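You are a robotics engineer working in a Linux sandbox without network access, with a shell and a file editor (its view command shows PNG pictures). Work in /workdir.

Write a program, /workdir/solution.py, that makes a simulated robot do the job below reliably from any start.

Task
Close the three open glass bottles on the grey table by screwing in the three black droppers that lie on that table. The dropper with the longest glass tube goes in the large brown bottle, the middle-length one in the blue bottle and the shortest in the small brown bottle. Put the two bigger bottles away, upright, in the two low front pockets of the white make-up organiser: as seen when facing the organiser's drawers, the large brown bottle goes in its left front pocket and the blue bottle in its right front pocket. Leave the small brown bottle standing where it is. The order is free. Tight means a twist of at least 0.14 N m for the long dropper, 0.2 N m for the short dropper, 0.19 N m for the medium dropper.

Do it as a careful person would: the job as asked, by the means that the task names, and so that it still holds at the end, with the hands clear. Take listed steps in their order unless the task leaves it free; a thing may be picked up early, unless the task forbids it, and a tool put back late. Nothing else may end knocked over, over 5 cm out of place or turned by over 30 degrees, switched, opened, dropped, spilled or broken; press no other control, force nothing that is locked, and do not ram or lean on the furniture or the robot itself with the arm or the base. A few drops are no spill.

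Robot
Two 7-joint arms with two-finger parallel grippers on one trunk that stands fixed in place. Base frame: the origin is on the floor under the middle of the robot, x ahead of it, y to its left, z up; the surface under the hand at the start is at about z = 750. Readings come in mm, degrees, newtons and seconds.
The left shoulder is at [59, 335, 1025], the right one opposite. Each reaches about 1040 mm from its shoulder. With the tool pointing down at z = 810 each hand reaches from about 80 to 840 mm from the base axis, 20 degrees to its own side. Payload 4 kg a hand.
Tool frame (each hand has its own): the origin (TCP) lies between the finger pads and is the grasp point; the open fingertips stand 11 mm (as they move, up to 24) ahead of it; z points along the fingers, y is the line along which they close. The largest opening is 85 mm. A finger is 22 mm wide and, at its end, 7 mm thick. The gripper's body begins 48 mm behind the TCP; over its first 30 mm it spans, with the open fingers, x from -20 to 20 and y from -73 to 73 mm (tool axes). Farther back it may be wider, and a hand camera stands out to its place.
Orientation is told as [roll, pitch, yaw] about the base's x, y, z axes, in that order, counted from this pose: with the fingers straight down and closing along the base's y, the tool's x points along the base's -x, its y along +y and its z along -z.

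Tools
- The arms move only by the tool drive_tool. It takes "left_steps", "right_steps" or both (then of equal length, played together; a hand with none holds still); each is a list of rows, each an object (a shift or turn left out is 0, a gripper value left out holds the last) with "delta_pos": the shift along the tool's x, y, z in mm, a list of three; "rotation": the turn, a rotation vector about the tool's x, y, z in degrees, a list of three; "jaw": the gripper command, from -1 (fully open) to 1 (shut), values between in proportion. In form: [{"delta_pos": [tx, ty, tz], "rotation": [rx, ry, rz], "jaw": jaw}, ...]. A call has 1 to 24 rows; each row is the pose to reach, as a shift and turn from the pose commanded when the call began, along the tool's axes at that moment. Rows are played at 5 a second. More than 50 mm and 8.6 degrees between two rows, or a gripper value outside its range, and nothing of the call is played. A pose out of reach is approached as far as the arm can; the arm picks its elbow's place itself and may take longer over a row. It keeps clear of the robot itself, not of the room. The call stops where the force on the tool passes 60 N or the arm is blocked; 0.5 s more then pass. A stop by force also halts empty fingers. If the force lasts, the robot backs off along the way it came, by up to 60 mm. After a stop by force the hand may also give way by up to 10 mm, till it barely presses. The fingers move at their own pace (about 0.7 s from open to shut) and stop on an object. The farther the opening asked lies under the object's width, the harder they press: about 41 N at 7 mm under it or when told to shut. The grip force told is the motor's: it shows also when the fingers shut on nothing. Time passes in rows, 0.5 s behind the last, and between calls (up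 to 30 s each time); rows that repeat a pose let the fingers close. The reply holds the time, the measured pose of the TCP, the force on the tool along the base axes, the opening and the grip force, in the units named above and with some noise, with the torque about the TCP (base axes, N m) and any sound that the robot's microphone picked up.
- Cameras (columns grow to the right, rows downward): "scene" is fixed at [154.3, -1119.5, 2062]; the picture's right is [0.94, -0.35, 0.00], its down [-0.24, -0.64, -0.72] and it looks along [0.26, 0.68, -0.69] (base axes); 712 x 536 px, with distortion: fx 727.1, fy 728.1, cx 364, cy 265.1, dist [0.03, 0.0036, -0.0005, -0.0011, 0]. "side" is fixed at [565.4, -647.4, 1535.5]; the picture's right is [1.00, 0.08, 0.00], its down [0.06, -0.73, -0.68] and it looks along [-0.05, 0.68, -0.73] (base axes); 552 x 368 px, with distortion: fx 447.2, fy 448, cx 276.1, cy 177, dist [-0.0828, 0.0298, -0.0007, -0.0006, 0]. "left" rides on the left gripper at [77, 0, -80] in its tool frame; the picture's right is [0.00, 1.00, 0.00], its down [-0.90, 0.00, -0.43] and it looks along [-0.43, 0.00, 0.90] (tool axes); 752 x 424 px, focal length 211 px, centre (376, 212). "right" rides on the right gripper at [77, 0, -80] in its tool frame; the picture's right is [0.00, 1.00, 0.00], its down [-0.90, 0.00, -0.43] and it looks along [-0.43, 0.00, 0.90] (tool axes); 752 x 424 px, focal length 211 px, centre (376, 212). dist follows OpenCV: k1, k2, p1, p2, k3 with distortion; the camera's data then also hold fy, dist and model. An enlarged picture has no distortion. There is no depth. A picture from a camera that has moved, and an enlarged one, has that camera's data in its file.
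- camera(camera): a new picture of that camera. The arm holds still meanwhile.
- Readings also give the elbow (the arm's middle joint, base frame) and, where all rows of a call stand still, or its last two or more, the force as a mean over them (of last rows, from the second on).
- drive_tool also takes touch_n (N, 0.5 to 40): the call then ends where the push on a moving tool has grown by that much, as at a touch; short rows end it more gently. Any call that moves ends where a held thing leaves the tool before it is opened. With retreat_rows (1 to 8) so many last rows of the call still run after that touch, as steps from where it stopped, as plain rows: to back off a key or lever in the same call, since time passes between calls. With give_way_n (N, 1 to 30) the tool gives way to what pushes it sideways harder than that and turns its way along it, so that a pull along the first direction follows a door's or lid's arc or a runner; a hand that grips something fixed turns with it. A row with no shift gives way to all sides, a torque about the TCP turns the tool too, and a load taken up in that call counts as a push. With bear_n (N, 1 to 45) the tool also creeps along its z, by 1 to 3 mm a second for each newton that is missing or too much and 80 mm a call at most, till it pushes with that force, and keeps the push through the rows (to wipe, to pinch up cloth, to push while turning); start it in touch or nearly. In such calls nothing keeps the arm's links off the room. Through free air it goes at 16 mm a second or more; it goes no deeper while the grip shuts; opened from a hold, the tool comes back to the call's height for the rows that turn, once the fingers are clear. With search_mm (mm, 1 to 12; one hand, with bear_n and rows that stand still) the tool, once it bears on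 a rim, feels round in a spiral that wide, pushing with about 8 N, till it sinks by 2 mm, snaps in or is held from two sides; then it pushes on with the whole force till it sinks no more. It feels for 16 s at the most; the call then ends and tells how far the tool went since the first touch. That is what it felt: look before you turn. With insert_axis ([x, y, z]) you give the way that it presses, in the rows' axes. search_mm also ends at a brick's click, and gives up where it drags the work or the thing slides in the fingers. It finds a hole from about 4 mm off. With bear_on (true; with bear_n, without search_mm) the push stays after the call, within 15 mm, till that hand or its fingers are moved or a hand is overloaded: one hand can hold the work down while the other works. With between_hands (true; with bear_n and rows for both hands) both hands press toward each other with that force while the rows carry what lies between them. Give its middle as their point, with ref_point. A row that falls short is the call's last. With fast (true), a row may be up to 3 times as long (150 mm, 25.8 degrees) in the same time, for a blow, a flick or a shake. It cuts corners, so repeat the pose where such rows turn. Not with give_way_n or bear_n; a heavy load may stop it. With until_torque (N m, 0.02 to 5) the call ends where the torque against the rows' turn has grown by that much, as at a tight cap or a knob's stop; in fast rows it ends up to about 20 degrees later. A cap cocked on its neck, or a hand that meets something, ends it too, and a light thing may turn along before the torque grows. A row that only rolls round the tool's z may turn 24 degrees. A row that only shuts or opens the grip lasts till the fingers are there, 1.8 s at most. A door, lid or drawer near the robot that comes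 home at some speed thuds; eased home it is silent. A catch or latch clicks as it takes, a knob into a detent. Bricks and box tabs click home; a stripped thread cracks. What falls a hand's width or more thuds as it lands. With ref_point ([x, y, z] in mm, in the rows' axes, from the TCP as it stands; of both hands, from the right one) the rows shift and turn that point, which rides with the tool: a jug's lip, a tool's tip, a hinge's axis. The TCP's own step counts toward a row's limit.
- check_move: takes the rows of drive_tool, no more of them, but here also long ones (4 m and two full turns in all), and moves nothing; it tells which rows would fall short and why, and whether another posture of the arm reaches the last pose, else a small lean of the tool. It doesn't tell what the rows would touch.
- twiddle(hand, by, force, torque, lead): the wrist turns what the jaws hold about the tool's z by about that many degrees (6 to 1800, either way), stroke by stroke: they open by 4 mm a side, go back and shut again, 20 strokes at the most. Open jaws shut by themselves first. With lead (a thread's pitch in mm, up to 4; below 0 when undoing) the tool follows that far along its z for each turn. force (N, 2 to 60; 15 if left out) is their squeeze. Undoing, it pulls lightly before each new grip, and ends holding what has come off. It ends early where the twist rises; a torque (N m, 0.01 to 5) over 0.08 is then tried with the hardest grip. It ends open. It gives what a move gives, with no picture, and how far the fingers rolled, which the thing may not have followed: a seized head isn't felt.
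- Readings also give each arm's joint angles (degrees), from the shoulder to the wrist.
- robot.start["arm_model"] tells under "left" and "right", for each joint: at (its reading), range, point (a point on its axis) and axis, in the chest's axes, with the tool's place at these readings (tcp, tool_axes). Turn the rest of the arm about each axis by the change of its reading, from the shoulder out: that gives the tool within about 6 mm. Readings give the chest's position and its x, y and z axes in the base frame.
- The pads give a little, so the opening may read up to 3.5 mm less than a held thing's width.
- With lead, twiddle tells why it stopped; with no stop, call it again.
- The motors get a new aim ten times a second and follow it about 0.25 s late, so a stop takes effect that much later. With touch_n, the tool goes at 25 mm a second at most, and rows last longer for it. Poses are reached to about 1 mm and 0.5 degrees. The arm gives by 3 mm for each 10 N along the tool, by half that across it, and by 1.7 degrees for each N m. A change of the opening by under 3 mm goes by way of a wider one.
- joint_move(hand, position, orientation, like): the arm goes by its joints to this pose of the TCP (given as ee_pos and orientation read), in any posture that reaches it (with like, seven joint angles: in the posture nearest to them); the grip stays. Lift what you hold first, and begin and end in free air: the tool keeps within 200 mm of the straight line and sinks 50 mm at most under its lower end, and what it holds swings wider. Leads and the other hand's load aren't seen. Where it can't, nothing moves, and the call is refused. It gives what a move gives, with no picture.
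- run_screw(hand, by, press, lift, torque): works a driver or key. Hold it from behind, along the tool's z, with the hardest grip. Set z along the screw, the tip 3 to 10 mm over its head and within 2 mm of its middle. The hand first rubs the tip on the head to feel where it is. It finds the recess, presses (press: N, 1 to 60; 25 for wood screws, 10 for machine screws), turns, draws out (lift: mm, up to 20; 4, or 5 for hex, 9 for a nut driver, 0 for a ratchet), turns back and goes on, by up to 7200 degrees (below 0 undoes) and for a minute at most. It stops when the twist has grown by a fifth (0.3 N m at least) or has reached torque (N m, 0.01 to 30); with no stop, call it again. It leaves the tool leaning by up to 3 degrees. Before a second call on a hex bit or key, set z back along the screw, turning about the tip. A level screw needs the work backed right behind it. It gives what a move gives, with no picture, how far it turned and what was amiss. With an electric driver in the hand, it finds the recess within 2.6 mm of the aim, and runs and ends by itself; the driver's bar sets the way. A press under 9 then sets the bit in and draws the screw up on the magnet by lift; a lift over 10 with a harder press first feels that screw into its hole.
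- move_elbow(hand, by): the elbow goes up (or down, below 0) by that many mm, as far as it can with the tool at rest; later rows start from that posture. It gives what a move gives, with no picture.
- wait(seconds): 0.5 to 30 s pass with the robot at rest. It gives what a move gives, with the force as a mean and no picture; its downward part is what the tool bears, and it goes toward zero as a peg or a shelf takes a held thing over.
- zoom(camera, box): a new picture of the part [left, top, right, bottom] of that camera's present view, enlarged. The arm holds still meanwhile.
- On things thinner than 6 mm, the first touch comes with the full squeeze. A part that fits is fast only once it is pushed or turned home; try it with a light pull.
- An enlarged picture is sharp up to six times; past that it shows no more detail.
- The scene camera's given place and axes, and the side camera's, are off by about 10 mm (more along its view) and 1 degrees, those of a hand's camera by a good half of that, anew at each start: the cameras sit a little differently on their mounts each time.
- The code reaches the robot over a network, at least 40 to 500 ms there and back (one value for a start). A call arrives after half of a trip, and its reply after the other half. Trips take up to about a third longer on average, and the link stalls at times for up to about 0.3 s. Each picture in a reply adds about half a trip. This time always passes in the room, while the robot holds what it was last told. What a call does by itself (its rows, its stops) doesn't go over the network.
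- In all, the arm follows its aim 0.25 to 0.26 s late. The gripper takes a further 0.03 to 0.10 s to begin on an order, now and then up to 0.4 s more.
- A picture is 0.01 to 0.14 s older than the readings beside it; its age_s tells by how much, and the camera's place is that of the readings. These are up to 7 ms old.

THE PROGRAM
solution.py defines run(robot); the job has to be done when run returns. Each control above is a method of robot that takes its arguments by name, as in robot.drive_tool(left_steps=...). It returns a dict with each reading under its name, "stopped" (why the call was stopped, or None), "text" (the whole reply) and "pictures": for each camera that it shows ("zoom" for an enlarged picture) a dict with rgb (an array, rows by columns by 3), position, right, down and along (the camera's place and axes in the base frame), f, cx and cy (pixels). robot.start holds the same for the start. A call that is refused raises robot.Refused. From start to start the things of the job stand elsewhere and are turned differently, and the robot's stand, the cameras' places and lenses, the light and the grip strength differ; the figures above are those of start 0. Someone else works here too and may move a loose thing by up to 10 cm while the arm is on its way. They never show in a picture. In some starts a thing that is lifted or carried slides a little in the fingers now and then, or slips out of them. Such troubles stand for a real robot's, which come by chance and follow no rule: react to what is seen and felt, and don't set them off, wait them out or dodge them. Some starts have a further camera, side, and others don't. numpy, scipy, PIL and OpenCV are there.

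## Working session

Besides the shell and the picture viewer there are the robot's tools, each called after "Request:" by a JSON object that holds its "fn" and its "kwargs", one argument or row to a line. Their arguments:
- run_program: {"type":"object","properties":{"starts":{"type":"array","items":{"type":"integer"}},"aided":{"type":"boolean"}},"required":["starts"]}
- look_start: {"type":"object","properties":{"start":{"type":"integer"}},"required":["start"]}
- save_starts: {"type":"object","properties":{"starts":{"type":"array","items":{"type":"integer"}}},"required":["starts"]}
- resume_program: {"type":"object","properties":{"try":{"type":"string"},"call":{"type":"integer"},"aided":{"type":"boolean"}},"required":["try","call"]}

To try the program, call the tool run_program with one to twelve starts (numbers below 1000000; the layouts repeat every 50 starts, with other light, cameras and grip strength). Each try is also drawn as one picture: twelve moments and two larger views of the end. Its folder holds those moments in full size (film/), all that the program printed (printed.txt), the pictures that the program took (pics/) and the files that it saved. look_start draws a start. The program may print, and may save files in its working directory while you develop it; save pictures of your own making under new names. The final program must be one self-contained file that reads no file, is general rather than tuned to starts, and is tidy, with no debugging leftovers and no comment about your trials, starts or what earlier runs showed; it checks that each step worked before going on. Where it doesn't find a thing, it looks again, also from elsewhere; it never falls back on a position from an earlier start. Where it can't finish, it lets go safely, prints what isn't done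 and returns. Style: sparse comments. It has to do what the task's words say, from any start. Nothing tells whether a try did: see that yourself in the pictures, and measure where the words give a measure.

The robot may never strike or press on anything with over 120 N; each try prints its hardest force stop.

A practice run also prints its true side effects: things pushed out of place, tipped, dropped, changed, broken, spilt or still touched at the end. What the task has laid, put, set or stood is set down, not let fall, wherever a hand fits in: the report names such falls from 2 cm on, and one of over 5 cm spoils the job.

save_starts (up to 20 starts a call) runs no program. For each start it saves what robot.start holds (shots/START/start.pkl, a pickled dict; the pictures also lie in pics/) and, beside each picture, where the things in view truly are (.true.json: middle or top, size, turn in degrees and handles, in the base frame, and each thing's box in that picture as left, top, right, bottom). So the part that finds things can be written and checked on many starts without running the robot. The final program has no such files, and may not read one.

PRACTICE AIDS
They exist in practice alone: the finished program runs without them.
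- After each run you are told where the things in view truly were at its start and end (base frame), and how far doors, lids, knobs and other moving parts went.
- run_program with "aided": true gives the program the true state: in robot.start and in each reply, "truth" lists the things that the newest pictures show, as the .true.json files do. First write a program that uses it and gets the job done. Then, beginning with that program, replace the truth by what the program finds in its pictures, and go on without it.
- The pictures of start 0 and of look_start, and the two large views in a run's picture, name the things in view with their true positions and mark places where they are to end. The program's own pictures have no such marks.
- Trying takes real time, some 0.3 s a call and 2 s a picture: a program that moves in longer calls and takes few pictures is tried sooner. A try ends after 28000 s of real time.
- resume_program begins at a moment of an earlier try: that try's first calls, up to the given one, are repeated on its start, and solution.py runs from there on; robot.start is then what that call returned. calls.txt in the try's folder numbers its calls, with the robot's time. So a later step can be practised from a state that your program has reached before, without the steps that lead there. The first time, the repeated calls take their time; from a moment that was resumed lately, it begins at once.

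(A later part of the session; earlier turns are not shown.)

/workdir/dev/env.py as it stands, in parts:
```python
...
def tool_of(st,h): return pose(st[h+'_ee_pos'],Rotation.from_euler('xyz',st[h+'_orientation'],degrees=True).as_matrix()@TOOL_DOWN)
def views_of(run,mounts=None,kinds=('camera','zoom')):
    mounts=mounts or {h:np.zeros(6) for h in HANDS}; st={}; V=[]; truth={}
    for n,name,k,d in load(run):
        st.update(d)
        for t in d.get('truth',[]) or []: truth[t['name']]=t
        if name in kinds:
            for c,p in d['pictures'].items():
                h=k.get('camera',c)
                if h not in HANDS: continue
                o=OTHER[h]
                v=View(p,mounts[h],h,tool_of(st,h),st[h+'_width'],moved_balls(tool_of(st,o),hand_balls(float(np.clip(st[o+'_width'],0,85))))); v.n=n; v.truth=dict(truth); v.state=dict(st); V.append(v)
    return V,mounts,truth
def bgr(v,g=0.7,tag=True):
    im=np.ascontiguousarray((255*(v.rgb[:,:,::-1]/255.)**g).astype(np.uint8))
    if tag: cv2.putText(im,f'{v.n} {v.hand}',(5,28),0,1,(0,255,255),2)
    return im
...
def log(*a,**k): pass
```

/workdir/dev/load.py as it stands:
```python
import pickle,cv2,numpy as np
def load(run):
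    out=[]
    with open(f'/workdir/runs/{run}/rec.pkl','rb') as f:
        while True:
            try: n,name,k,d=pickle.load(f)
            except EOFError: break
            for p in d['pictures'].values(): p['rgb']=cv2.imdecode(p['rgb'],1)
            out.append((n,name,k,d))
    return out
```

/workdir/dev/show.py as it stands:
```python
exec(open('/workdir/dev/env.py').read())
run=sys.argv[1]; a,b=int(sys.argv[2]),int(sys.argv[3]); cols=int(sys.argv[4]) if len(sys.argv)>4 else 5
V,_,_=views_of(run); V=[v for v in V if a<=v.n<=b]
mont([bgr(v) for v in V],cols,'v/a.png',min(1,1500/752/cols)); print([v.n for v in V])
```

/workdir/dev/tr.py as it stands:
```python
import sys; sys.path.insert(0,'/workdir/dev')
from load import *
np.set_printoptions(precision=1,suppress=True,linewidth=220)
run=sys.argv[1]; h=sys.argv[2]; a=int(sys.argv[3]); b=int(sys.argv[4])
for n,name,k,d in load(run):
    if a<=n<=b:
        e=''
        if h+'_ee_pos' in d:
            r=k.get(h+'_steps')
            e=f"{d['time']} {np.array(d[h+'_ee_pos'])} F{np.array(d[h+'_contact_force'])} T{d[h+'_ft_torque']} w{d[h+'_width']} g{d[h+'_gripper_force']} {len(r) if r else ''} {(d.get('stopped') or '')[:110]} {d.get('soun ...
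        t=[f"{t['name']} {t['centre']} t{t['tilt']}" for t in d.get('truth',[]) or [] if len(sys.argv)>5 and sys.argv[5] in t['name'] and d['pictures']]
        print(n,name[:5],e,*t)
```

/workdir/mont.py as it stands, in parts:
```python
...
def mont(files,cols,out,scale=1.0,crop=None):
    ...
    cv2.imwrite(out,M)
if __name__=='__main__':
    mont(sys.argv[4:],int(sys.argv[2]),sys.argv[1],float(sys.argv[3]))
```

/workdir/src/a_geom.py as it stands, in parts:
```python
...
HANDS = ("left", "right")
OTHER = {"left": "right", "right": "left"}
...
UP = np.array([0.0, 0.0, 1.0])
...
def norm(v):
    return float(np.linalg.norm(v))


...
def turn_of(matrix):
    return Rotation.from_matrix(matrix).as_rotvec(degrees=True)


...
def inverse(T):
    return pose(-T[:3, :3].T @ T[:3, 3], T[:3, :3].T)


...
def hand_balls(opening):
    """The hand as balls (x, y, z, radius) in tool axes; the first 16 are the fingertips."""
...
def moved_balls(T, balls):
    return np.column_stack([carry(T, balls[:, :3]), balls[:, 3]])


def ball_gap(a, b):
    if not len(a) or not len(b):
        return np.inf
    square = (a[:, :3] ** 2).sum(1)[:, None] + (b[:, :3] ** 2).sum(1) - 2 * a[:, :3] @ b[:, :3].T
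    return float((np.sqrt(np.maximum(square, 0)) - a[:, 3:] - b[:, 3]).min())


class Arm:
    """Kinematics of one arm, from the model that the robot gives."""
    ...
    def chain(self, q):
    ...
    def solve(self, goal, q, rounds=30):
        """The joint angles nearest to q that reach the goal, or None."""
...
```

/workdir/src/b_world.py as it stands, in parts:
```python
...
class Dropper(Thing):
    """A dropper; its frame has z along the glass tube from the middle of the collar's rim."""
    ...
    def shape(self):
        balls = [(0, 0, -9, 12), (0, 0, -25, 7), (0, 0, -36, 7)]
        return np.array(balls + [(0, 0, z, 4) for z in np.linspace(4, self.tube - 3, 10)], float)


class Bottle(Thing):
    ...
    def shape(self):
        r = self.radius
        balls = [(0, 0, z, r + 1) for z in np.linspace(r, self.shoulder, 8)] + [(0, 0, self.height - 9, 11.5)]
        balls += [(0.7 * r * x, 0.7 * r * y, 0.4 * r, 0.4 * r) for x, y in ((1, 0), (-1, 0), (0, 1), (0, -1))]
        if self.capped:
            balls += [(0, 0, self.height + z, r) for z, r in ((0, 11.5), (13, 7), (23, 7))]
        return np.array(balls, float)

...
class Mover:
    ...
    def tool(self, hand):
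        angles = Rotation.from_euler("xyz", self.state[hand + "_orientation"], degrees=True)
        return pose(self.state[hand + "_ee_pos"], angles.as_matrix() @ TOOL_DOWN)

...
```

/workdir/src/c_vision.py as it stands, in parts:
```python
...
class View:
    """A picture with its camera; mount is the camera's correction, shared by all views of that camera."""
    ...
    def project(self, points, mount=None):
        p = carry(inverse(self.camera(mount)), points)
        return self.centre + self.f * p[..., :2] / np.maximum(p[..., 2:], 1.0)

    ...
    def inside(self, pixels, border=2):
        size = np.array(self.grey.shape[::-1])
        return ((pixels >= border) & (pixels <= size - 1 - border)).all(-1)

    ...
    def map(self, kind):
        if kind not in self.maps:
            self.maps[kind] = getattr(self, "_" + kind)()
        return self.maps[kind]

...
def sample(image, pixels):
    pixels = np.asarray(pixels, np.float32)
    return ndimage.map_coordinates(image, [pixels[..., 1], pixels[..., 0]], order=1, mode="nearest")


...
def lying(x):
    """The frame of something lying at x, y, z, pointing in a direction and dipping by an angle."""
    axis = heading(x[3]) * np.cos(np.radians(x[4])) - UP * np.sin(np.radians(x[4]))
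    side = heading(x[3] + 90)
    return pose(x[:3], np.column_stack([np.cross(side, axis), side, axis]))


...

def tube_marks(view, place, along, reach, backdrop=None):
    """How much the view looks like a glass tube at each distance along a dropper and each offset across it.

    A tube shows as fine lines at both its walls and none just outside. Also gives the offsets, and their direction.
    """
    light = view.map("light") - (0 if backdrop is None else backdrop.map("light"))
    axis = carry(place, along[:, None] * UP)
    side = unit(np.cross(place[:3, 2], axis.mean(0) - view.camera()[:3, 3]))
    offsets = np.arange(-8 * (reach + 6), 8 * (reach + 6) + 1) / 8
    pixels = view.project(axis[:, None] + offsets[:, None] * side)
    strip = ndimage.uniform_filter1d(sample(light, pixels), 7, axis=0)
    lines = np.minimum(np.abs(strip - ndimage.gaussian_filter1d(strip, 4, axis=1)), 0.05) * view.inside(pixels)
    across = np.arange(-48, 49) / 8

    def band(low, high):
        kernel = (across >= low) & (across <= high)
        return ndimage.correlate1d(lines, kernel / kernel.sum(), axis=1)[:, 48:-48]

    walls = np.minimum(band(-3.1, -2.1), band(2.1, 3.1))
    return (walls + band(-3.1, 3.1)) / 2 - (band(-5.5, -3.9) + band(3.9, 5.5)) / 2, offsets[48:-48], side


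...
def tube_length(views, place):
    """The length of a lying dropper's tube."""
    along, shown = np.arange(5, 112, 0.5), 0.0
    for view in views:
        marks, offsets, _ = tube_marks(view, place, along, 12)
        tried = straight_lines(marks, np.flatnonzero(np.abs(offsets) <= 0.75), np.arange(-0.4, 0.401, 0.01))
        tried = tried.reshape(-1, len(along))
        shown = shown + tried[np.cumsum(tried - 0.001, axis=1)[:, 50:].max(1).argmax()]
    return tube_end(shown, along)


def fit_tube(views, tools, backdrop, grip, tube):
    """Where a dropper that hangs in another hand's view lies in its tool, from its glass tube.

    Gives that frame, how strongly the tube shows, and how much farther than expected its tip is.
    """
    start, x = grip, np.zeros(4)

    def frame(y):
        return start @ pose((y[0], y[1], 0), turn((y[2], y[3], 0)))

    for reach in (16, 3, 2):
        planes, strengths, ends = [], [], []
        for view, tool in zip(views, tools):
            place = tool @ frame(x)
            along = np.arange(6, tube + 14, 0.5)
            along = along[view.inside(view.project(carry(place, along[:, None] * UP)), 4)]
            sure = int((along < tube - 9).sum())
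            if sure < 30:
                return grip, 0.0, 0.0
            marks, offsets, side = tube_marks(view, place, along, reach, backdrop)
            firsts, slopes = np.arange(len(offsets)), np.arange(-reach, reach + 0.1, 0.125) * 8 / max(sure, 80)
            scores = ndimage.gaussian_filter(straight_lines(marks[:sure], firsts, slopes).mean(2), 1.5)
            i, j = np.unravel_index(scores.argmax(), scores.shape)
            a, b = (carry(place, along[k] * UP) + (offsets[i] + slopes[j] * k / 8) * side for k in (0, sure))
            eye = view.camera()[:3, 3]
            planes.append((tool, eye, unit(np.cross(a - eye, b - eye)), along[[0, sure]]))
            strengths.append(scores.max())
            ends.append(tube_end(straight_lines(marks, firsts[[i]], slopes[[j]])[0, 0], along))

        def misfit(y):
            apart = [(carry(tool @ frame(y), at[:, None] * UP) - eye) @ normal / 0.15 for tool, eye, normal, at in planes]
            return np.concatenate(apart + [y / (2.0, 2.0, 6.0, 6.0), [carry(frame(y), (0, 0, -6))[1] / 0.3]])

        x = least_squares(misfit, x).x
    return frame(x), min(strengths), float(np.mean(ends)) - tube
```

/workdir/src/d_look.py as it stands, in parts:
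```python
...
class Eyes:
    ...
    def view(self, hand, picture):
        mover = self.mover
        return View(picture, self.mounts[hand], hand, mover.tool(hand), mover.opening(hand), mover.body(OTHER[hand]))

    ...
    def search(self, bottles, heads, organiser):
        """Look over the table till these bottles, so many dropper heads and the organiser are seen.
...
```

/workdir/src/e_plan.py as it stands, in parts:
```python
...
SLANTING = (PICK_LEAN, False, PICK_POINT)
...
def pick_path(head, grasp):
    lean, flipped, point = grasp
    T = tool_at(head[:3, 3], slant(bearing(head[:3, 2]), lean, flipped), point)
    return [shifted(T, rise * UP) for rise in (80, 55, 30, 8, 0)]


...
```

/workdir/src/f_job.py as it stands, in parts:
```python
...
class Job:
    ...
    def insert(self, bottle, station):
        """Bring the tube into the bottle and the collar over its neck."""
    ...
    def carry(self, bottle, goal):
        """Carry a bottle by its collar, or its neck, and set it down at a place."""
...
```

```bash
cd /workdir; python dev/tr.py 022_start13 left 291 313 "medium dr"; grep -v spot runs/022_start14/log.txt | cut -c1-200
```

```text
291 drive 506.7 [ 447.5 -179.1  777.5] F[0.1 0.4 0.4] T[-0.02, 0.03, 0.02] w42.4 g0.0 1  
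292 drive 507.6 [ 447.2 -179.3  775.8] F[-0.2  0.2  0. ] T[0.0, 0.02, 0.01] w42.4 g0.1 1  
293 drive 508.4 [ 447.  -179.9  776.9] F[-0.4 -0.2  0.4] T[0.0, 0.05, -0.06] w42.4 g0.0 1  
294 drive 509.7 [ 446.9 -180.   777. ] F[-0.6 -0.7 -0.1] T[0.01, 0.01, -0.04] w21.2 g38.7 1  
295 drive 511.2 [ 447.4 -180.4  810.9] F[-0.8 -0.1 -0.2] T[0.01, -0.01, 0.0] w21.2 g39.3 4  
296 drive 512.6 [ 447.  -180.4  846.6] F[ 0.5 -0.3 -0.2] T[0.02, 0.0, 0.02] w21.2 g38.8 4  
297 joint 514.0 [ 422.9 -162.5  906.6] F[ 0.6 -0.6 -0.5] T[-0.01, 0.01, 0.03] w21.2 g38.4   
298 joint 517.9 [428.3 -96.8 872.3] F[0.8 0.7 0.3] T[0.0, -0.03, 0.01] w21.2 g38.5   
299 joint 521.8 [ 592.5 -166.8 1040.6] F[ 0.2 -0.1  0.9] T[0.01, -0.01, -0.01] w21.2 g39.5   
300 joint 523.0 [ 616.5 -185.3  980.3] F[0.7 0.3 0.5] T[0.02, 0.01, 0.01] w21.2 g38.8   
301 drive 523.8 [ 615.7 -184.7  978.1] F[-0.3 -0.2 -0.4] T[0.04, -0.01, 0.02] w21.2 g39.0 1  
302 wait 525.0 [ 615.8 -184.6  978.3] F[-0.5  0.2  0.1] T[0.03, 0.02, 0.0] w21.2 g38.6   
303 zoom  medium dropper [619.0, -200.0, 946.0] t0
304 drive 528.1 [ 616.2 -183.9  922.7] F[-1.3  0.2  0.1] T[0.0, 0.0, 0.04] w21.2 g38.8 4  
305 wait 529.3 [ 616.1 -184.   923.2] F[-0.6  0.1 -0.6] T[0.01, -0.04, -0.01] w21.2 g38.5   
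306 zoom  medium dropper [619.0, -200.0, 891.0] t0
307 drive 531.9 [ 606.5 -192.1  923.2] F[-0.3  0.6  0.3] T[-0.04, -0.01, 0.01] w21.2 g39.3 8  
308 wait 533.1 [ 606.6 -192.4  922.9] F[-0.2 -0.1  0.6] T[-0.01, 0.01, 0.0] w21.2 g38.4   
309 zoom  medium dropper [621.0, -201.0, 890.0] t0
310 drive 534.7 [ 603.8 -189.7  917.3] F[-0.4  0.1  0.2] T[0.0, 0.03, -0.02] w21.2 g39.3 1  
311 drive 536.5 [ 603.2 -189.7  902. ] F[0.  0.9 0.4] T[0.09, 0.01, -0.01] w21.2 g39.0 16 stopped in row 6 (left hand): the force on the tool changed by as much as was asked; the commanded pose now li 
312 drive 538.8 [ 604.5 -190.   980. ] F[ 0.  -0.1 -0.7] T[0.0, 0.02, 0.01] w21.2 g38.4 8  
313 drive 539.9 [ 604.4 -190.   980.1] F[0.4 0.1 0.3] T[0.0, -0.01, -0.01] w21.2 g39.3   
67 140s tubes [37.  57.  89.5]
75 159s survey left=[-0.4 -0.5 -5.9 -0.2 -0.1  0.3] right=[-0.4  0.7 -4.4 -0.8  0.1  0.1] 749.7 [ 864.8 -126.6  749.7]
75 159s step large brown bottle
77 178s station worker=right holder=left hold=[-60.  78.  70.] lean=45.0 first=80.0 stroke=60.0 second=30.0 ease=37.1
103 221s dropper [570.9 109.5 760.7   0.3   4.9] |T103 [596.0, 110.0, 758.0] y-90.0 t85
118 246s grip [-4.  -0.  25.6] [-0.638, 0.0, 0.77] 2.5 -3.3 |T118 [774.0, 7.0, 940.0] y178.0 t1 err [ 0.2 -0.  -0.8]
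121 254s tube in [1.2 0.1 4.3]
127 261s collar [-0.7  0.5 -8.7]
166 330s stroke 444.3 |T166 [775.0, 8.0, 823.0] y92.0 t0
213 379s twist [22.4 22.  23.9 22.4 15.4  6.1  3.6  7.1 10.3 25.4] |T213 [774.0, 8.0, 823.0] y87.0 t0
218 386s step large brown bottle
240 437s   leg 21.0 None
241 438s   leg 21.0 None
242 440s   leg 21.0 None
243 442s   leg 21.0 None
245 450s down 0.1 True 21.0
249 454s step blue bottle
253 469s station worker=left holder=right hold=[60. 78. 40.] lean=45.0 first=-20.0 stroke=60.0 second=-70.0 ease=37.8
283 517s dropper [ 569.2 -229.8  760.9    0.    -0.1] |T283 [579.0, -230.0, 760.0] y-90.0 t90
286 521s refused left [ 45.1  67.8 -47.3  63.6  95.   74.6  72.1] [ 10.5  63.1 -70.2  45.1  42.2  53.4  21.8] it found no way there; nothing moved
298 539s grip [-4.9  0.2 24.9] [-0.706, -0.005, 0.708] 2.7 1.6 |T298 [718.0, -213.0, 890.0] y65.0 t0 err [ 0.6  0.3 -1.1]
300 545s tube in [ 0.7 -1.2  3.2]
306 551s collar [-0.3 -0.  -7.3]
351 623s stroke 439.7 |T351 [720.0, -213.0, 807.0] y-16.0 t0
366 640s twist [28.7 30.2] |T366 [720.0, -215.0, 807.0] y-19.0 t0
371 647s step blue bottle
390 689s   leg 11.5 None
392 692s down 23.8 True 11.5
394 695s TROUBLE the blue bottle could not be carried
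413 744s step blue bottle
428 770s   leg 20.8 None
429 773s   leg 20.8 None
430 775s   leg 20.8 None
431 777s   leg 20.8 None
433 784s down -0.5 True 20.8
437 788s step small brown bottle
439 795s station worker=left holder=right hold=[80. 65. 21.] lean=45.0 first=-40.0 stroke=40.0 second=-80.0 ease=30.3
470 842s dropper [ 634.1  -35.3  761.2 -105.5   -0.3] |T470 [634.0, -35.0, 761.0] y165.0 t90
473 846s refused left [  1.8  66.1 -26.2  54.5 -23.3  65.6 -77.4] [ -4.5  69.2 -75.6  43.6  33.1  63.2  48.7] it found no way there; nothing moved
485 865s grip [-5.   0.3 25.4] [-0.708, 0.012, 0.706] 2.7 1.4 |T485 [760.0, -68.0, 859.0] y-18.0 t0 err [ 0.5  0.7 -1.5]
488 870s tube in [-0.1 -0.2  3.6]
489 873s collar [-0.6 -0.4 -8.7]
551 963s stroke 438.8 |T551 [759.0, -68.0, 796.0] y-94.0 t0
646 1063s twist [20.1 22.2 12.9 25.7 25.2 27.6 27.9 27.7 29.5 27.4 24.8 25.7 29.5 25.8 22.8 26.  21.8 22.  21.3 14.3] |T646 [760.0, -67.0, 796.0] y-112.0 t0
654 1080s END [(True, True), (True, True), (True, False)]
```

```bash
cd /workdir; python dev/tr.py 022_start15 right 129 150 "long dr"; python dev/show.py 022_start13 303 309 3; cp v/a.png v/b.png; ls runs/022_start15 runs/022_start15/film | head -40
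```

```text
129 joint 237.7 [ 699.6   88.5 1044.3] F[ 0.3 -0.1  0.8] T[0.0, -0.01, 0.0] w15.0 g31.3   
130 joint 242.4 [ 699.7   88.3 1044.4] F[-1.1  0.   0.3] T[0.02, -0.01, 0.03] w15.0 g30.8   
131 joint 247.1 [ 699.7   88.3 1044.5] F[-0.4  0.1 -0.4] T[0.02, -0.02, 0.01] w15.0 g30.6   
132 joint 256.1 [539.  -20.6 886.1] F[ 0.1 -0.7 -0.7] T[0.01, 0.03, -0.01] w15.0 g30.8   
133 drive 257.2 [538.1 -19.7 857.1] F[0.5 0.3 0.1] T[0.0, -0.05, -0.02] w15.0 g30.8 2  
134 drive 262.3 [539.9 -20.2 784.4] F[ 0.6 -0.4  0.4] T[-0.04, -0.01, 0.02] w15.0 g30.9 21 stopped in row 21 (right hand): the force on the tool changed by as much as was asked; the commanded pose now  
135 drive 263.4 [539.8 -20.1 784.4] F[-0.5 -0.3 -1.2] T[0.02, 0.01, -0.02] w41.1 g0.1 1  
136 drive 265.9 [540.2 -19.1 911.9] F[ 0.3  0.4 -0.2] T[0.03, -0.03, 0.03] w41.1 g0.1 9  
137 joint 269.3 [ 474.4 -390.2  975.6] F[-0.1 -0.6  0.2] T[-0.01, 0.0, 0.01] w41.1 g0.0   
138 joint 272.5 [ 339.4 -440.5 1030. ] F[-0.4 -0.4 -0.3] T[0.02, 0.01, 0.01] w41.1 g0.0   
139 joint 280.5 [ 339.7 -440.2 1029.9] F[ 0.3  0.2 -0.1] T[-0.03, 0.02, 0.02] w41.1 g0.1   
140 joint 288.3 [ 339.7 -440.2 1029.9] F[-0.3  0.3 -0.7] T[0.01, 0.03, 0.01] w41.1 g0.1   
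141 wait 289.4 [ 339.7 -440.2 1029.9] F[-0.3  0.3 -0.9] T[0.02, 0.02, -0.03] w41.1 g0.0   
142 camer 
143 zoom 
144 zoom 
145 zoom 
146 zoom 
147 zoom 
148 zoom 
149 zoom 
150 zoom 
[303, 306, 309]
runs/022_start15:
calls.txt
film
film.png
log.txt
pics
printed.txt
rec.pkl
solution.py
states.pkl

runs/022_start15/film:
00_0s.png
01_70s.png
02_127s.png
03_281s.png
04_460s.png
05_746s.png
06_1040s.png
07_1294s.png
08_1595s.png
09_2190s.png
10_2698s.png
11_3316s.png
```

View /workdir/v/b.png

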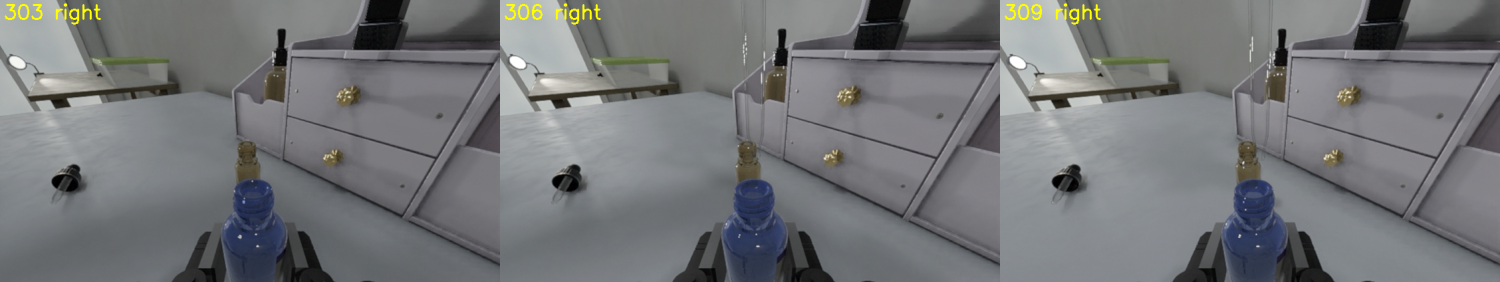

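```bash
cd /workdir; python dev/show.py 022_start15 141 165 5; python - <<'E'
import sys; sys.path.insert(0,'dev')
from load import *
last=None
for n,name,k,d in load('022_start15'):
    for t in d.get('truth',[]) or []:
        if 'long dr' in t['name'] and d['pictures']:
            s=(t['centre'],t['tilt'],t['yaw'])
            if s!=last: print(n,name,t)
            last=s
    if 'heard' in d.get('text',''): print(n,d['text'][d['text'].index('heard'):][:150].replace('\n','|'))
E
```

```text
0 start {'name': 'long dropper', 'centre': [546.0, 210.0, 758.0], 'size': [21.0, 21.0, 129.0], 'yaw': -90.0, 'tilt': 85, 'foot_top_z': [742.0, 774.0]}
123 heard: crashbash:  4077 Killed                     python dev/show.py 022_start15 141 165 5
```

View /workdir/v/a.png

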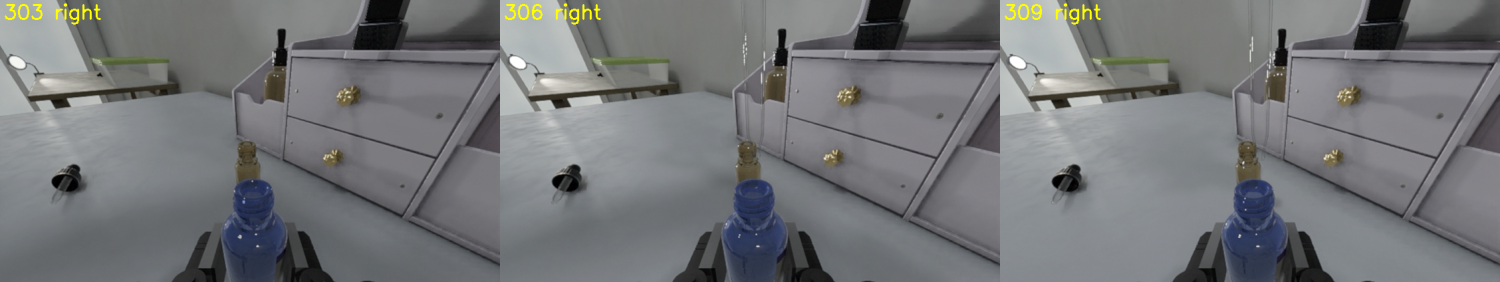

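```bash
cd /workdir; cat dev/load.py; python - <<'E'
from dev.sub import sub
sub('dev/env.py',("def views_of(run,mounts=None,kinds=('camera','zoom')):","def views_of(run,mounts=None,kinds=('camera','zoom'),a=0,b=10**9):"),("        if name in kinds:","        if n>b: break\n        if name in kinds and n>=a:"))
sub('dev/show.py',("views_of(run)","views_of(run,a=a,b=b)"))
E
cat >> dev/env.py <<'E'
import re
def mounts_of(run):
    l=[l for l in open(f'/workdir/runs/{run}/log.txt') if 'survey' in l][0]
    return {h:np.array(re.search(h+r'=\[(.*?)\]',l).group(1).split(),float) for h in HANDS}
E
free -m
```

```text
import pickle,cv2,numpy as np
def load(run):
    out=[]
    with open(f'/workdir/runs/{run}/rec.pkl','rb') as f:
        while True:
            try: n,name,k,d=pickle.load(f)
            except EOFError: break
            for p in d['pictures'].values(): p['rgb']=cv2.imdecode(p['rgb'],1)
            out.append((n,name,k,d))
    return out
               total        used        free      shared  buff/cache   available
Mem:            3987         257        3834          13          38        3730
Swap:              0           0           0
```

```bash
cd /workdir; cat > dev/load.py <<'E'
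import pickle,cv2,numpy as np
class Pic(dict):
    def __getitem__(s,k):
        v=dict.__getitem__(s,k)
        return cv2.imdecode(v,1) if k=='rgb' else v
def load(run):
    out=[]
    with open(f'/workdir/runs/{run}/rec.pkl','rb') as f:
        while True:
            try: n,name,k,d=pickle.load(f)
            except EOFError: break
            d['pictures']={c:Pic(p) for c,p in d['pictures'].items()}
            out.append((n,name,k,d))
    return out
E
python dev/show.py 022_start15 141 160 5; cat > /tmp/a.py <<'E'
exec(open('/workdir/dev/env.py').read())
L=load('022_start15'); st=L[0][3]; arm=Arm(st,'right')
q0=np.array(L[122][3]['right_joint angles']); q1=np.array(L[123][3]['right_joint angles'])
grip=inverse(tool_of(L[120][3],'right'))@lying([520,209.8,760.6,0.2,5.2])
lb=moved_balls(tool_of(L[122][3],'left'),hand_balls(41))
for u in np.linspace(0,1,11):
    T=arm.chain(q0+(q1-q0)*u)[0]; print(T[:3,3],carry(T@grip,(0,0,89.6)),ball_gap(moved_balls(T@grip,Dropper('',89.6).shape()),lb))
print({t['name']:t['centre'] for t in st['truth'] if 'centre' in t})
print(L[123][3]['text'])
E
python /tmp/a.py
```

```text
[142, 143, 144, 145, 146, 147, 148, 149, 150, 151, 152, 155, 156, 157, 158, 159, 160]
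[498.48 208.86 846.28] [608.79 209.58 821.64] -10.540041413963301
[504.8  198.91 845.34] [613.72 192.43 815.83] -2.176910210529954
[510.7  189.43 845.45] [617.47 176.12 810.8 ] 1.4889592963030367
[516.26 180.4  846.6 ] [620.13 160.73 806.59] 11.397371364115948
[521.55 171.77 848.78] [621.82 146.32 803.23] 13.126778633042832
[526.63 163.51 851.99] [622.64 132.92 800.78] 12.821243883167753
[531.55 155.57 856.2 ] [622.72 120.57 799.27] 8.976806957415896
[536.37 147.9  861.39] [622.15 109.27 798.73] 8.011431033474803
[541.1  140.44 867.53] [621.06  99.03 799.21] 9.092554712147315
[545.77 133.14 874.61] [619.55  89.83 800.74] 11.639394355892335
[550.39 125.95 882.58] [617.73  81.63 803.33] 15.7743664660331
{'large dropper bottle': [712.0, 97.0, 805.0], 'lavender bottle': [660.0, -115.0, 789.0], 'slim dropper bottle': [713.0, 4.0, 779.0], 'medium dropper': [530.0, -130.0, 760.0], 'long dropper': [546.0, 210.0, 758.0], 'short dropper': [584.0, 65.0, 761.0], 'perfume cap': [863.0, -24.0, 909.0]}
time: 227.2
left_ee_pos: [705.2, 106.0, 822.1]
left_orientation: [-0.4, 77.9, 129.6]
left_contact_force: [0.1, -0.3, 0.5]
left_ft_torque: [0.0, -0.01, -0.02]
left_width: 40.9
left_gripper_force: 30.7
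left_joint angles: [-22.6, 73.2, -32.7, 100.8, 60.6, -46.5, 8.3]
left_elbow: [428.3, 490.8, 1148.4]
right_ee_pos: [550.1, 126.6, 882.6]
right_orientation: [26.3, -5.0, -64.8]
right_contact_force: [-1.0, 0.5, 0.6]
right_ft_torque: [0.0, -0.02, 0.02]
right_width: 15.0
right_gripper_force: 30.6
right_joint angles: [28.7, 50.0, -40.2, 79.1, 62.8, 52.3, 26.5]
right_elbow: [347.1, -185.4, 1298.9]
chest position: [0.1, 0.0, 1024.8]
chest axes: [[1.0, 0.0, 0.0], [0.0, 1.0, 0.0], [0.0, 0.0, 1.0]]
heard: crash
```

View /workdir/v/a.png

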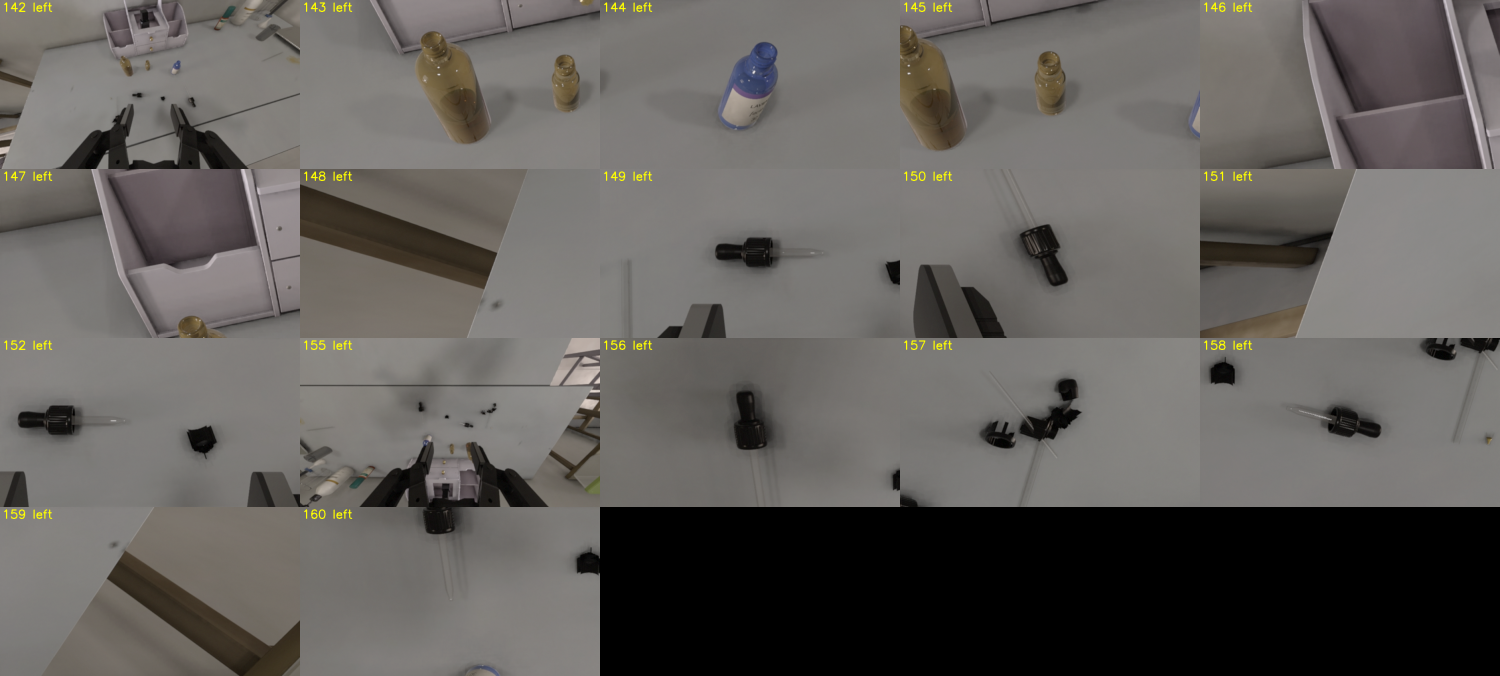

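```bash
cd /workdir; grep -h " down " runs/02*/log.txt | awk '{printf "%s/%s ", $4,$6}'; echo; grep -h " grip " runs/022*/log.txt | cut -d' ' -f3- | sed 's/|T.*err/ err/' ; for s in 16 17; do grep -v spot runs/022_start$s/log.txt | grep -B3 FATAL | cut -c1-200; done
```

```text
-0.2/|T235 -0.1/|T204 0.5/|T354 0.6/|T223 0.5/|T402 0.1/|T203 0.1/|T389 -0.2/|T245 0.1/21.5 0.9/21.1 -0.2/20.9 0.3/21.3 0.9/21.0 -0.5/21.3 0.0/20.7 0.1/21.0 23.8/11.5 -0.5/20.8 0.9/21.0 -0.1/20.5 0.4/21.3 0.2/21.1 0.3/20.9 0.7/21.2 0.1/21.3 0.5/21.4 
grip [-2.2  0.  27.5] [-0.669, -0.027, 0.742] 2.4 -3.6  err [ 1.2  0.5 -0.1]
grip [-3.4 -0.3 26.6] [-0.707, -0.012, 0.707] 2.5 -9.6  err [ 1.2 -0.4 -0.5]
grip [-4.8 -0.1 24.4] [-0.723, -0.013, 0.691] 2.9 1.4  err [-1.7 -0.2  1.4]
grip [-3.6 -0.1 26.8] [-0.645, -0.016, 0.764] 2.3 -1.3  err [ 1.  -0.  -0.8]
grip [-4.5 -0.3 26.3] [-0.692, -0.011, 0.722] 1.5 -1.1  err [ 1.  -0.9 -0.4]
grip [-4.4 -0.2 25.2] [-0.744, -0.01, 0.668] 3.2 1.4  err [ 1.6  0.2 -0.9]
grip [-4.8 -0.2 26.2] [-0.643, -0.002, 0.766] 2.4 -0.8  err [ 0.6 -0.1 -1.7]
grip [-3.5 -0.  26.6] [-0.707, -0.007, 0.707] 2.7 1.4  err [ 1.2 -0.6 -0.1]
grip [-3.9 -0.3 25.2] [-0.715, 0.002, 0.7] 2.6 1.4  err [ 1.7 -0.7 -0.7]
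grip [-3.6 -0.1 26. ] [-0.658, 0.018, 0.753] 2.6 -4.1  err [-0.2  0.2 -0.4]
grip [-1.4  1.7 29. ] [-0.663, 0.072, 0.745] 1.5 -7.4  err [3.7 2.  0.6]
grip [-4.  -0.  25.6] [-0.638, 0.0, 0.77] 2.5 -3.3  err [ 0.2 -0.  -0.8]
grip [-4.9  0.2 24.9] [-0.706, -0.005, 0.708] 2.7 1.6  err [ 0.6  0.3 -1.1]
grip [-5.   0.3 25.4] [-0.708, 0.012, 0.706] 2.7 1.4  err [ 0.5  0.7 -1.5]
grip [-3.7  0.3 27.5] [-0.712, -0.016, 0.702] 1.4 -16.9  err [ 1.1  0.1 -1.2]
grip [-4.9  0.  25.3] [-0.687, 0.003, 0.727] 0.9 1.1  err [ 0.6 -0.3 -2.6]
grip [-4.2 -0.7 25.2] [-0.638, -0.003, 0.77] 2.0 -3.6  err [ 0.2 -0.8 -0.9]
grip [-3.8  0.2 25.9] [-0.712, -0.005, 0.702] 2.6 0.9  err [ 1.2  0.3 -0.9]
grip [-4.4  0.  25.7] [-0.644, -0.007, 0.765] 2.1 -4.6  err [0.4 0.6 0.2]
grip [-4.6  0.1 25.5] [-0.702, -0.007, 0.712] 2.6 -2.4  err [ 0.7 -0.5 -1.1]
grip [-6.5  0.  24.9] [-0.639, 0.011, 0.769] 2.8 4.2  err [-0.9 -0.3 -1.6]
grip [-6.  -0.2 24.3] [-0.717, 0.001, 0.697] 2.8 -2.1  err [-2.   0.1  0.4]
grip [-4.6  0.4 25. ] [-0.707, 0.007, 0.707] 2.4 2.9  err [ 2.1  1.  -2.3]
grip [-4.  -0.1 26.5] [-0.632, -0.004, 0.775] 3.3 -2.3  err [ 0.8 -0.5 -0.3]
grip [-4.   0.  25.8] [-0.657, 0.003, 0.754] 2.8 -0.6  err [-0.4  0.5  0. ]
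grip [-4.2  0.1 25.2] [-0.711, 0.007, 0.703] 2.7 1.9  err [ 0.4  0.4 -0.8]
369 696s step small brown bottle
371 703s station worker=left holder=right hold=[80. 65. 21.] lean=45.0 first=-40.0 stroke=60.0 second=-90.0 ease=35.6
394 745s dropper [ 584.2   14.9  761.  -105.5   -0.3] |T394 [584.0, 15.0, 761.0] y165.0 t90
406 773s TROUBLE FATAL AttributeError("'NoneType' object has no attribute 'inside'")
412 726s station worker=left holder=right hold=[80. 65. 21.] lean=45.0 first=-40.0 stroke=50.0 second=-90.0 ease=32.3
435 766s dropper [ 583.8  -35.4  761.3 -105.3   -0.2] |T435 [584.0, -35.0, 761.0] y165.0 t90
438 771s refused left [ -0.6  60.5 -28.8  69.7 -24.4  56.4 -75.2] [  5.4  70.2 -75.6  38.4  32.2  66.9  52.4] it found no way there; nothing moved
447 790s TROUBLE FATAL AttributeError("'NoneType' object has no attribute 'inside'")
```

```bash
cd /workdir; cat > /tmp/a.py <<'E'
exec(open('/workdir/dev/env.py').read())
ims=[]
for run,a,b in (('022_start13',303,309),('022_start15',700,712),('022_start15',1060,1071)):
    V,_,_=views_of(run,mounts_of(run),a=a,b=b); V=V[-3:]
    print([(v.n,v.f,v.tool[:3,3]) for v in V])
    ims.append(bgr(V[1])[:, 226:526])
    for v in V[1:]:
        d=v.map('light')-V[0].map('light'); ims.append(cv2.cvtColor(np.clip(128+d*600,0,255).astype(np.uint8),cv2.COLOR_GRAY2BGR)[:,226:526])
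mont(ims,5,'v/a.png',1)
E
python /tmp/a.py
```

```text
[(303, 296.8, array([ 612.3, -206.9,  791.4])), (306, 296.9, array([ 612.3, -207. ,  791.4])), (309, 296.9, array([ 612.3, -207. ,  791.4]))]
[(706, 451.4, array([ 652.2, -107.6,  792.4])), (709, 451.4, array([ 652.2, -107.6,  792.4])), (712, 451.4, array([ 652.1, -107.4,  792.4]))]
[(1065, 496.9, array([702.6,   7.9, 780.3])), (1068, 498.4, array([702.6,   8.1, 780.3])), (1071, 496.9, array([702.7,   8.1, 780.3]))]
```

View /workdir/v/a.png

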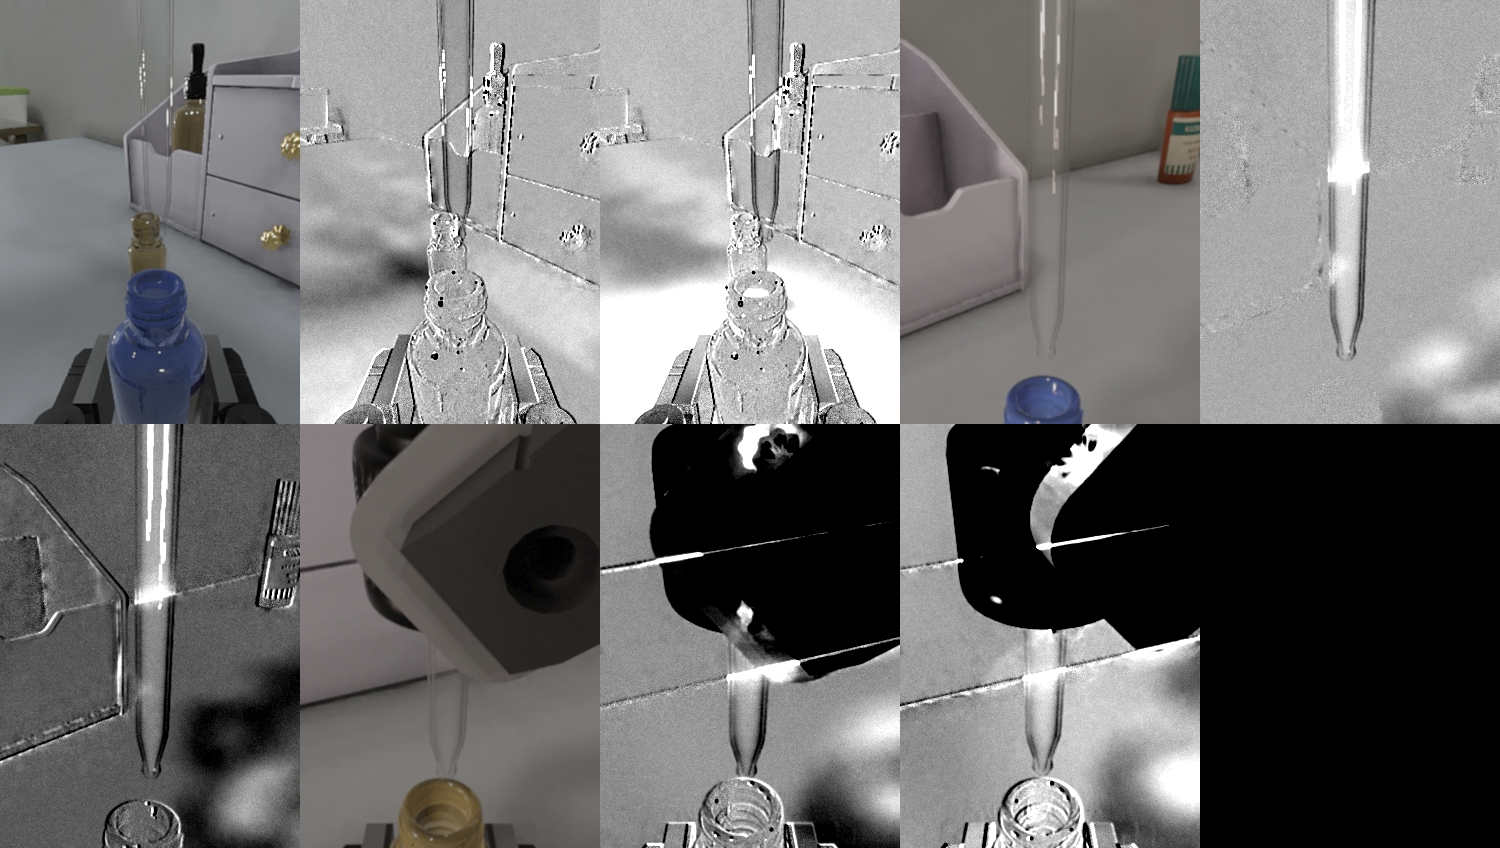

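```bash
cd /workdir; cat > dev/t23.py <<'E'
exec(open('/workdir/dev/env.py').read())
out=[]
for f in sorted(glob.glob('runs/02*/log.txt')):
    run=f.split('/')[1]; lines=open(f).read().splitlines()
    try: M=mounts_of(run)
    except Exception: continue
    for l in lines:
        if ' dropper [' in l: dv=np.array(re.search(r'\[(.*?)\]',l).group(1).split(),float)
        if ' grip ' in l:
            n=int(l.split()[0]); V,_,_=views_of(run,M,a=n-8,b=n); V=V[-3:]
            if len(V)<3: continue
            w=OTHER[V[0].hand]; tools=[tool_of(v.state,w) for v in V]
            ts=[t for k,t in V[-1].truth.items() if k.endswith(' dropper') and norm(np.array(t['centre'])-tools[-1][:3,3])<70 and t['tilt']<20]
            if not ts: continue
            tube={'l':89.6,'m':57.6,'s':36.6}[ts[0]['name'][0]]
            grip=inverse(pick_path(lying(dv),SLANTING)[-1])@lying(dv)
            for v in V: v.rgb=v.rgb.astype(np.uint8); v.grey=None; v.state={k:x for k,x in v.state.items() if k!='pictures'}
            out.append((run,n,[vars(v) for v in V],tools,grip,tube,np.mean([carry(inverse(T),v.truth[ts[0]['name']]['centre']) for v,T in zip(V,tools)],0)))
pickle.dump(out,open('v/tubes.pkl','wb')); print(len(out))
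E
python dev/t23.py
cat > dev/t24.py <<'E'
exec(open('/workdir/dev/env.py').read())
def mk(d):
    v=View.__new__(View); vars(v).update(d); v.rgb=v.rgb.astype(np.float32); v.grey=v.rgb.mean(2); v.maps={}; return v
rng=np.random.default_rng(0); D=pickle.load(open('v/tubes.pkl','rb'))
if __name__=='__main__':
  for run,n,V,tools,grip,tube,c in D:
    V=[mk(v) for v in V]; t0=time.time()
    g,s,b=fit_tube(V[1:],tools[1:],V[0],grip,tube)
    d=inverse(grip)@g; e=turn_of(d[:3,:3])
    print(run[2:].replace('start',''),n,int(tube),'d',d[:2,3].round(1),e[:2].round(1),f's{s*100:.1f} b{b:.0f} err',(g[:3,:3].T@(carry(g,(0,0,(tube-39.4)/2))-c)).round(1))
E
python dev/t24.py
```

```text
40
0_2 147 89 d [-1.  -0.3] [ 0.7 -0.3] s2.1 b-3 err [-1.  -0.3 -0.8]
0_3 119 89 d [-1.9  0. ] [-0.3  2.2] s2.3 b-2 err [-0.5 -0.1  0.2]
0_4 124 89 d [-1.1 -0. ] [-0.1  0.3] s2.6 b-4 err [-0.5 -0.1 -0.9]
0_4 247 57 d [-0.9  0. ] [ 0.  -0.2] s2.2 b0 err [-0.3 -0.  -0.7]
0_4 387 36 d [0.2 0.1] [-0.7  0.5] s2.4 b-0 err [-0.5  0.1 -0.9]
0_5 132 89 d [-0.1 -0. ] [-0.9 -0.8] s2.5 b-2 err [ 0.1 -0.2 -0.7]
0_5 269 57 d [-0.6  0.2] [-0.   2.1] s2.8 b-7 err [-0.1  0.4  0.1]
0_5 445 36 d [-0.1  0. ] [-0.3 -0.6] s2.8 b0 err [ 0.3  0.2 -0.5]
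0_6 119 89 d [-0.5  0.2] [1.1 1. ] s2.2 b11 err [-0.9  0.  -0.2]
0_7 119 89 d [ 0.1 -0.1] [0.5 0. ] s2.4 b-0 err [-0.3 -0.3 -0.4]
0_7 246 57 d [-1.   0.1] [ 0.3 -0.1] s2.4 b2 err [-0.5  0.1 -1.7]
0_7 427 36 d [-0.4  0.3] [-0.9  0.8] s2.6 b1 err [-0.1 -0.  -0.4]
0_9 122 89 d [-2.4 -0.1] [ 0.5 -1. ] s2.2 b-5 err [-0.4  0.1  0.3]
0_9 288 57 d [-1.7 -0.1] [-0.2 -2. ] s2.8 b1 err [ 0.3 -0.2 -1.5]
2_10 131 89 d [2.4 0. ] [ 1.5 -2. ] s2.4 b-4 err [ 0.8  0.1 -0.3]
2_10 272 57 d [ 0.6 -0.3] [0.5 0.2] s2.5 b-10 err [ 0.1 -0.6 -1.3]
2_10 408 36 d [-1.8 -0.1] [ 0.7 -1.5] s2.8 b1 err [-0.3 -0.2  0.7]
2_11 125 89 d [ 0.8 -0.2] [ 0.8 -0.2] s2.3 b-1 err [ 0.2 -0.1 -1. ]
2_11 276 57 d [-0.3 -0.2] [0.7 1.1] s1.5 b-1 err [ 0.2 -0.6 -1.8]
2_11 414 36 d [-0.9 -0. ] [ 0.7 -3.1] s3.0 b1 err [ 0.3  0.2 -1.6]
2_12 137 89 d [-0.4 -0.1] [ 0.2 -0.3] s2.5 b-0 err [-0.7 -0.3 -2. ]
2_12 274 57 d [ 0.5 -0. ] [0.4 0.1] s2.9 b2 err [ 0.3 -0.5 -0.9]
2_12 454 36 d [-0.6 -0.3] [-0.3 -0.2] s2.7 b0 err [ 0.7 -0.5 -0.6]
2_13 147 89 d [ 0.2 -0.1] [-1.1 -1.1] s2.5 b-5 err [-0.2 -0.1  0.1]
2_13 309 57 d [3.8 1.6] [-4.3  3. ] s1.6 b-7 err [ 3.7  2.5 -1.7]
2_14 118 89 d [-0.6 -0.1] [-0.1  0.6] s2.5 b-4 err [-0.5  0.1 -0.5]
2_14 298 57 d [-1.7  0.2] [0.1 0.3] s2.6 b1 err [-0.6  0.4 -1.3]
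2_14 485 36 d [-1.6  0.3] [-0.9  1. ] s2.4 b1 err [-0.8  0.4 -1.3]
2_15 712 57 d [1.  0.4] [ 1.  -0.7] s1.4 b-16 err [ 0.4  0.  -2.3]
2_15 1071 36 d [-1. -0.] [-0.6  4.5] s0.9 b2 err [-1.1  0.  -2.2]
2_16 123 89 d [-1.  -0.8] [0.1 0.5] s2.0 b-4 err [-0.6 -0.8 -0.3]
2_16 262 57 d [-0.2  0.2] [ 0.2 -0.2] s2.6 b1 err [-0.2  0.1 -1. ]
2_17 135 89 d [-0.8  0.1] [0.5 0.4] s2.1 b-5 err [ 0.6  0.5 -0.4]
2_17 290 57 d [-0.9  0.1] [0.4 0.2] s2.6 b-2 err [-0.1  0.1 -1.5]
2_6 136 89 d [-3.2  0.1] [-0.4  0.7] s2.8 b6 err [-1.6 -0.3 -1.2]
2_6 593 57 d [-3.  -0.2] [ 0.2 -0.8] s2.9 b-2 err [-1.1 -0.1  1.4]
2_6 784 36 d [-1.3  0.3] [-0.7  0.1] s2.4 b2 err [-0.3  0.4 -2.7]
2_8 175 89 d [ 0.6 -0.1] [0.2 0.4] s3.2 b-1 err [ 0.5 -0.4 -1. ]
2_8 330 57 d [-0.3  0. ] [-0.1  3.9] s2.8 b-0 err [-0.2  0.3  0.2]
2_8 494 36 d [-0.7  0.1] [-0.4 -0.4] s2.8 b1 err [-0.   0.3 -0.5]
```

```bash
cd /workdir; python - <<'E'
from dev.sub import sub
sub('src/c_vision.py',
('''def tube_marks(view, place, along, reach, backdrop=None):''','''def less_backdrop(view, backdrop):
    """A view's light, less that of another view from the same place."""
    fine = [np.clip(cv2.GaussianBlur(v.map("light"), (0, 0), 1) - cv2.GaussianBlur(v.map("light"), (0, 0), 3), -0.05, 0.05)
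            for v in (view, backdrop)]
    shift = np.zeros(2)
    for _ in range(8):
        moved = ndimage.shift(fine[1], shift, order=1)
        rest, slopes = (fine[0] - moved).ravel(), np.array(np.gradient(moved)).reshape(2, -1)
        weighted = slopes / (1 + (rest / 0.02) ** 2)
        shift -= np.clip(np.linalg.solve(weighted @ slopes.T + 1e-6 * np.eye(2), weighted @ rest), -1, 1)
    return view.map("light") - ndimage.shift(backdrop.map("light"), shift, order=1, mode="nearest")


def tube_marks(view, light, place, along, reach):'''),
('''    light = view.map("light") - (0 if backdrop is None else backdrop.map("light"))
''',''),
("tube_marks(view, place, along, 12)",'tube_marks(view, view.map("light"), place, along, 12)'),
('''    start, x = grip, np.zeros(4)

    def frame(y):
        return start @ pose''','''    x, lights = np.zeros(4), [less_backdrop(view, backdrop) for view in views]

    def frame(y):
        return grip @ pose'''),
('''        for view, tool in zip(views, tools):
            place = tool @ frame(x)
            along = np.arange(6, tube + 14, 0.5)
            along = along[view.inside(view.project(carry(place, along[:, None] * UP)), 4)]
            sure = int((along < tube - 9).sum())
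            if sure < 30:
                return grip, 0.0, 0.0
            marks, offsets, side = tube_marks(view, place, along, reach, backdrop)
''','''        for view, light, tool in zip(views, lights, tools):
            place = tool @ frame(x)
            along = np.arange(6, tube + 14, 0.5)
            pixels = view.project(carry(place, along[:, None] * UP))
            covered = (sample(cv2.blur(light, (9, 9)), pixels) < -0.3) & (along < min(30, tube - 20))
            along = along[view.inside(pixels, 4) & (along > along[covered].max(initial=0) + 2)]
            sure = int((along < tube - 8).sum())
            if sure < 18:
                return grip, 0.0, 0.0
            marks, offsets, side = tube_marks(view, light, place, along, reach)
'''),
('''            i, j = np.unravel_index(scores.argmax(), scores.shape)
            a, b =''','''            strays = (offsets[:, None] / 16) ** 2 + ((offsets[:, None] + slopes * sure / 8) / 20) ** 2
            i, j = np.unravel_index((scores * np.exp(-strays)).argmax(), scores.shape)
            a, b ='''),
("strengths.append(scores.max())","strengths.append(scores[i, j])"))
E
time python dev/t24.py | cut -c1-80 | paste - - | column -t -s$'\t'
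```

```text
bash: column: command not found

real	0m38.629s
user	0m33.682s
sys	0m4.087s
```

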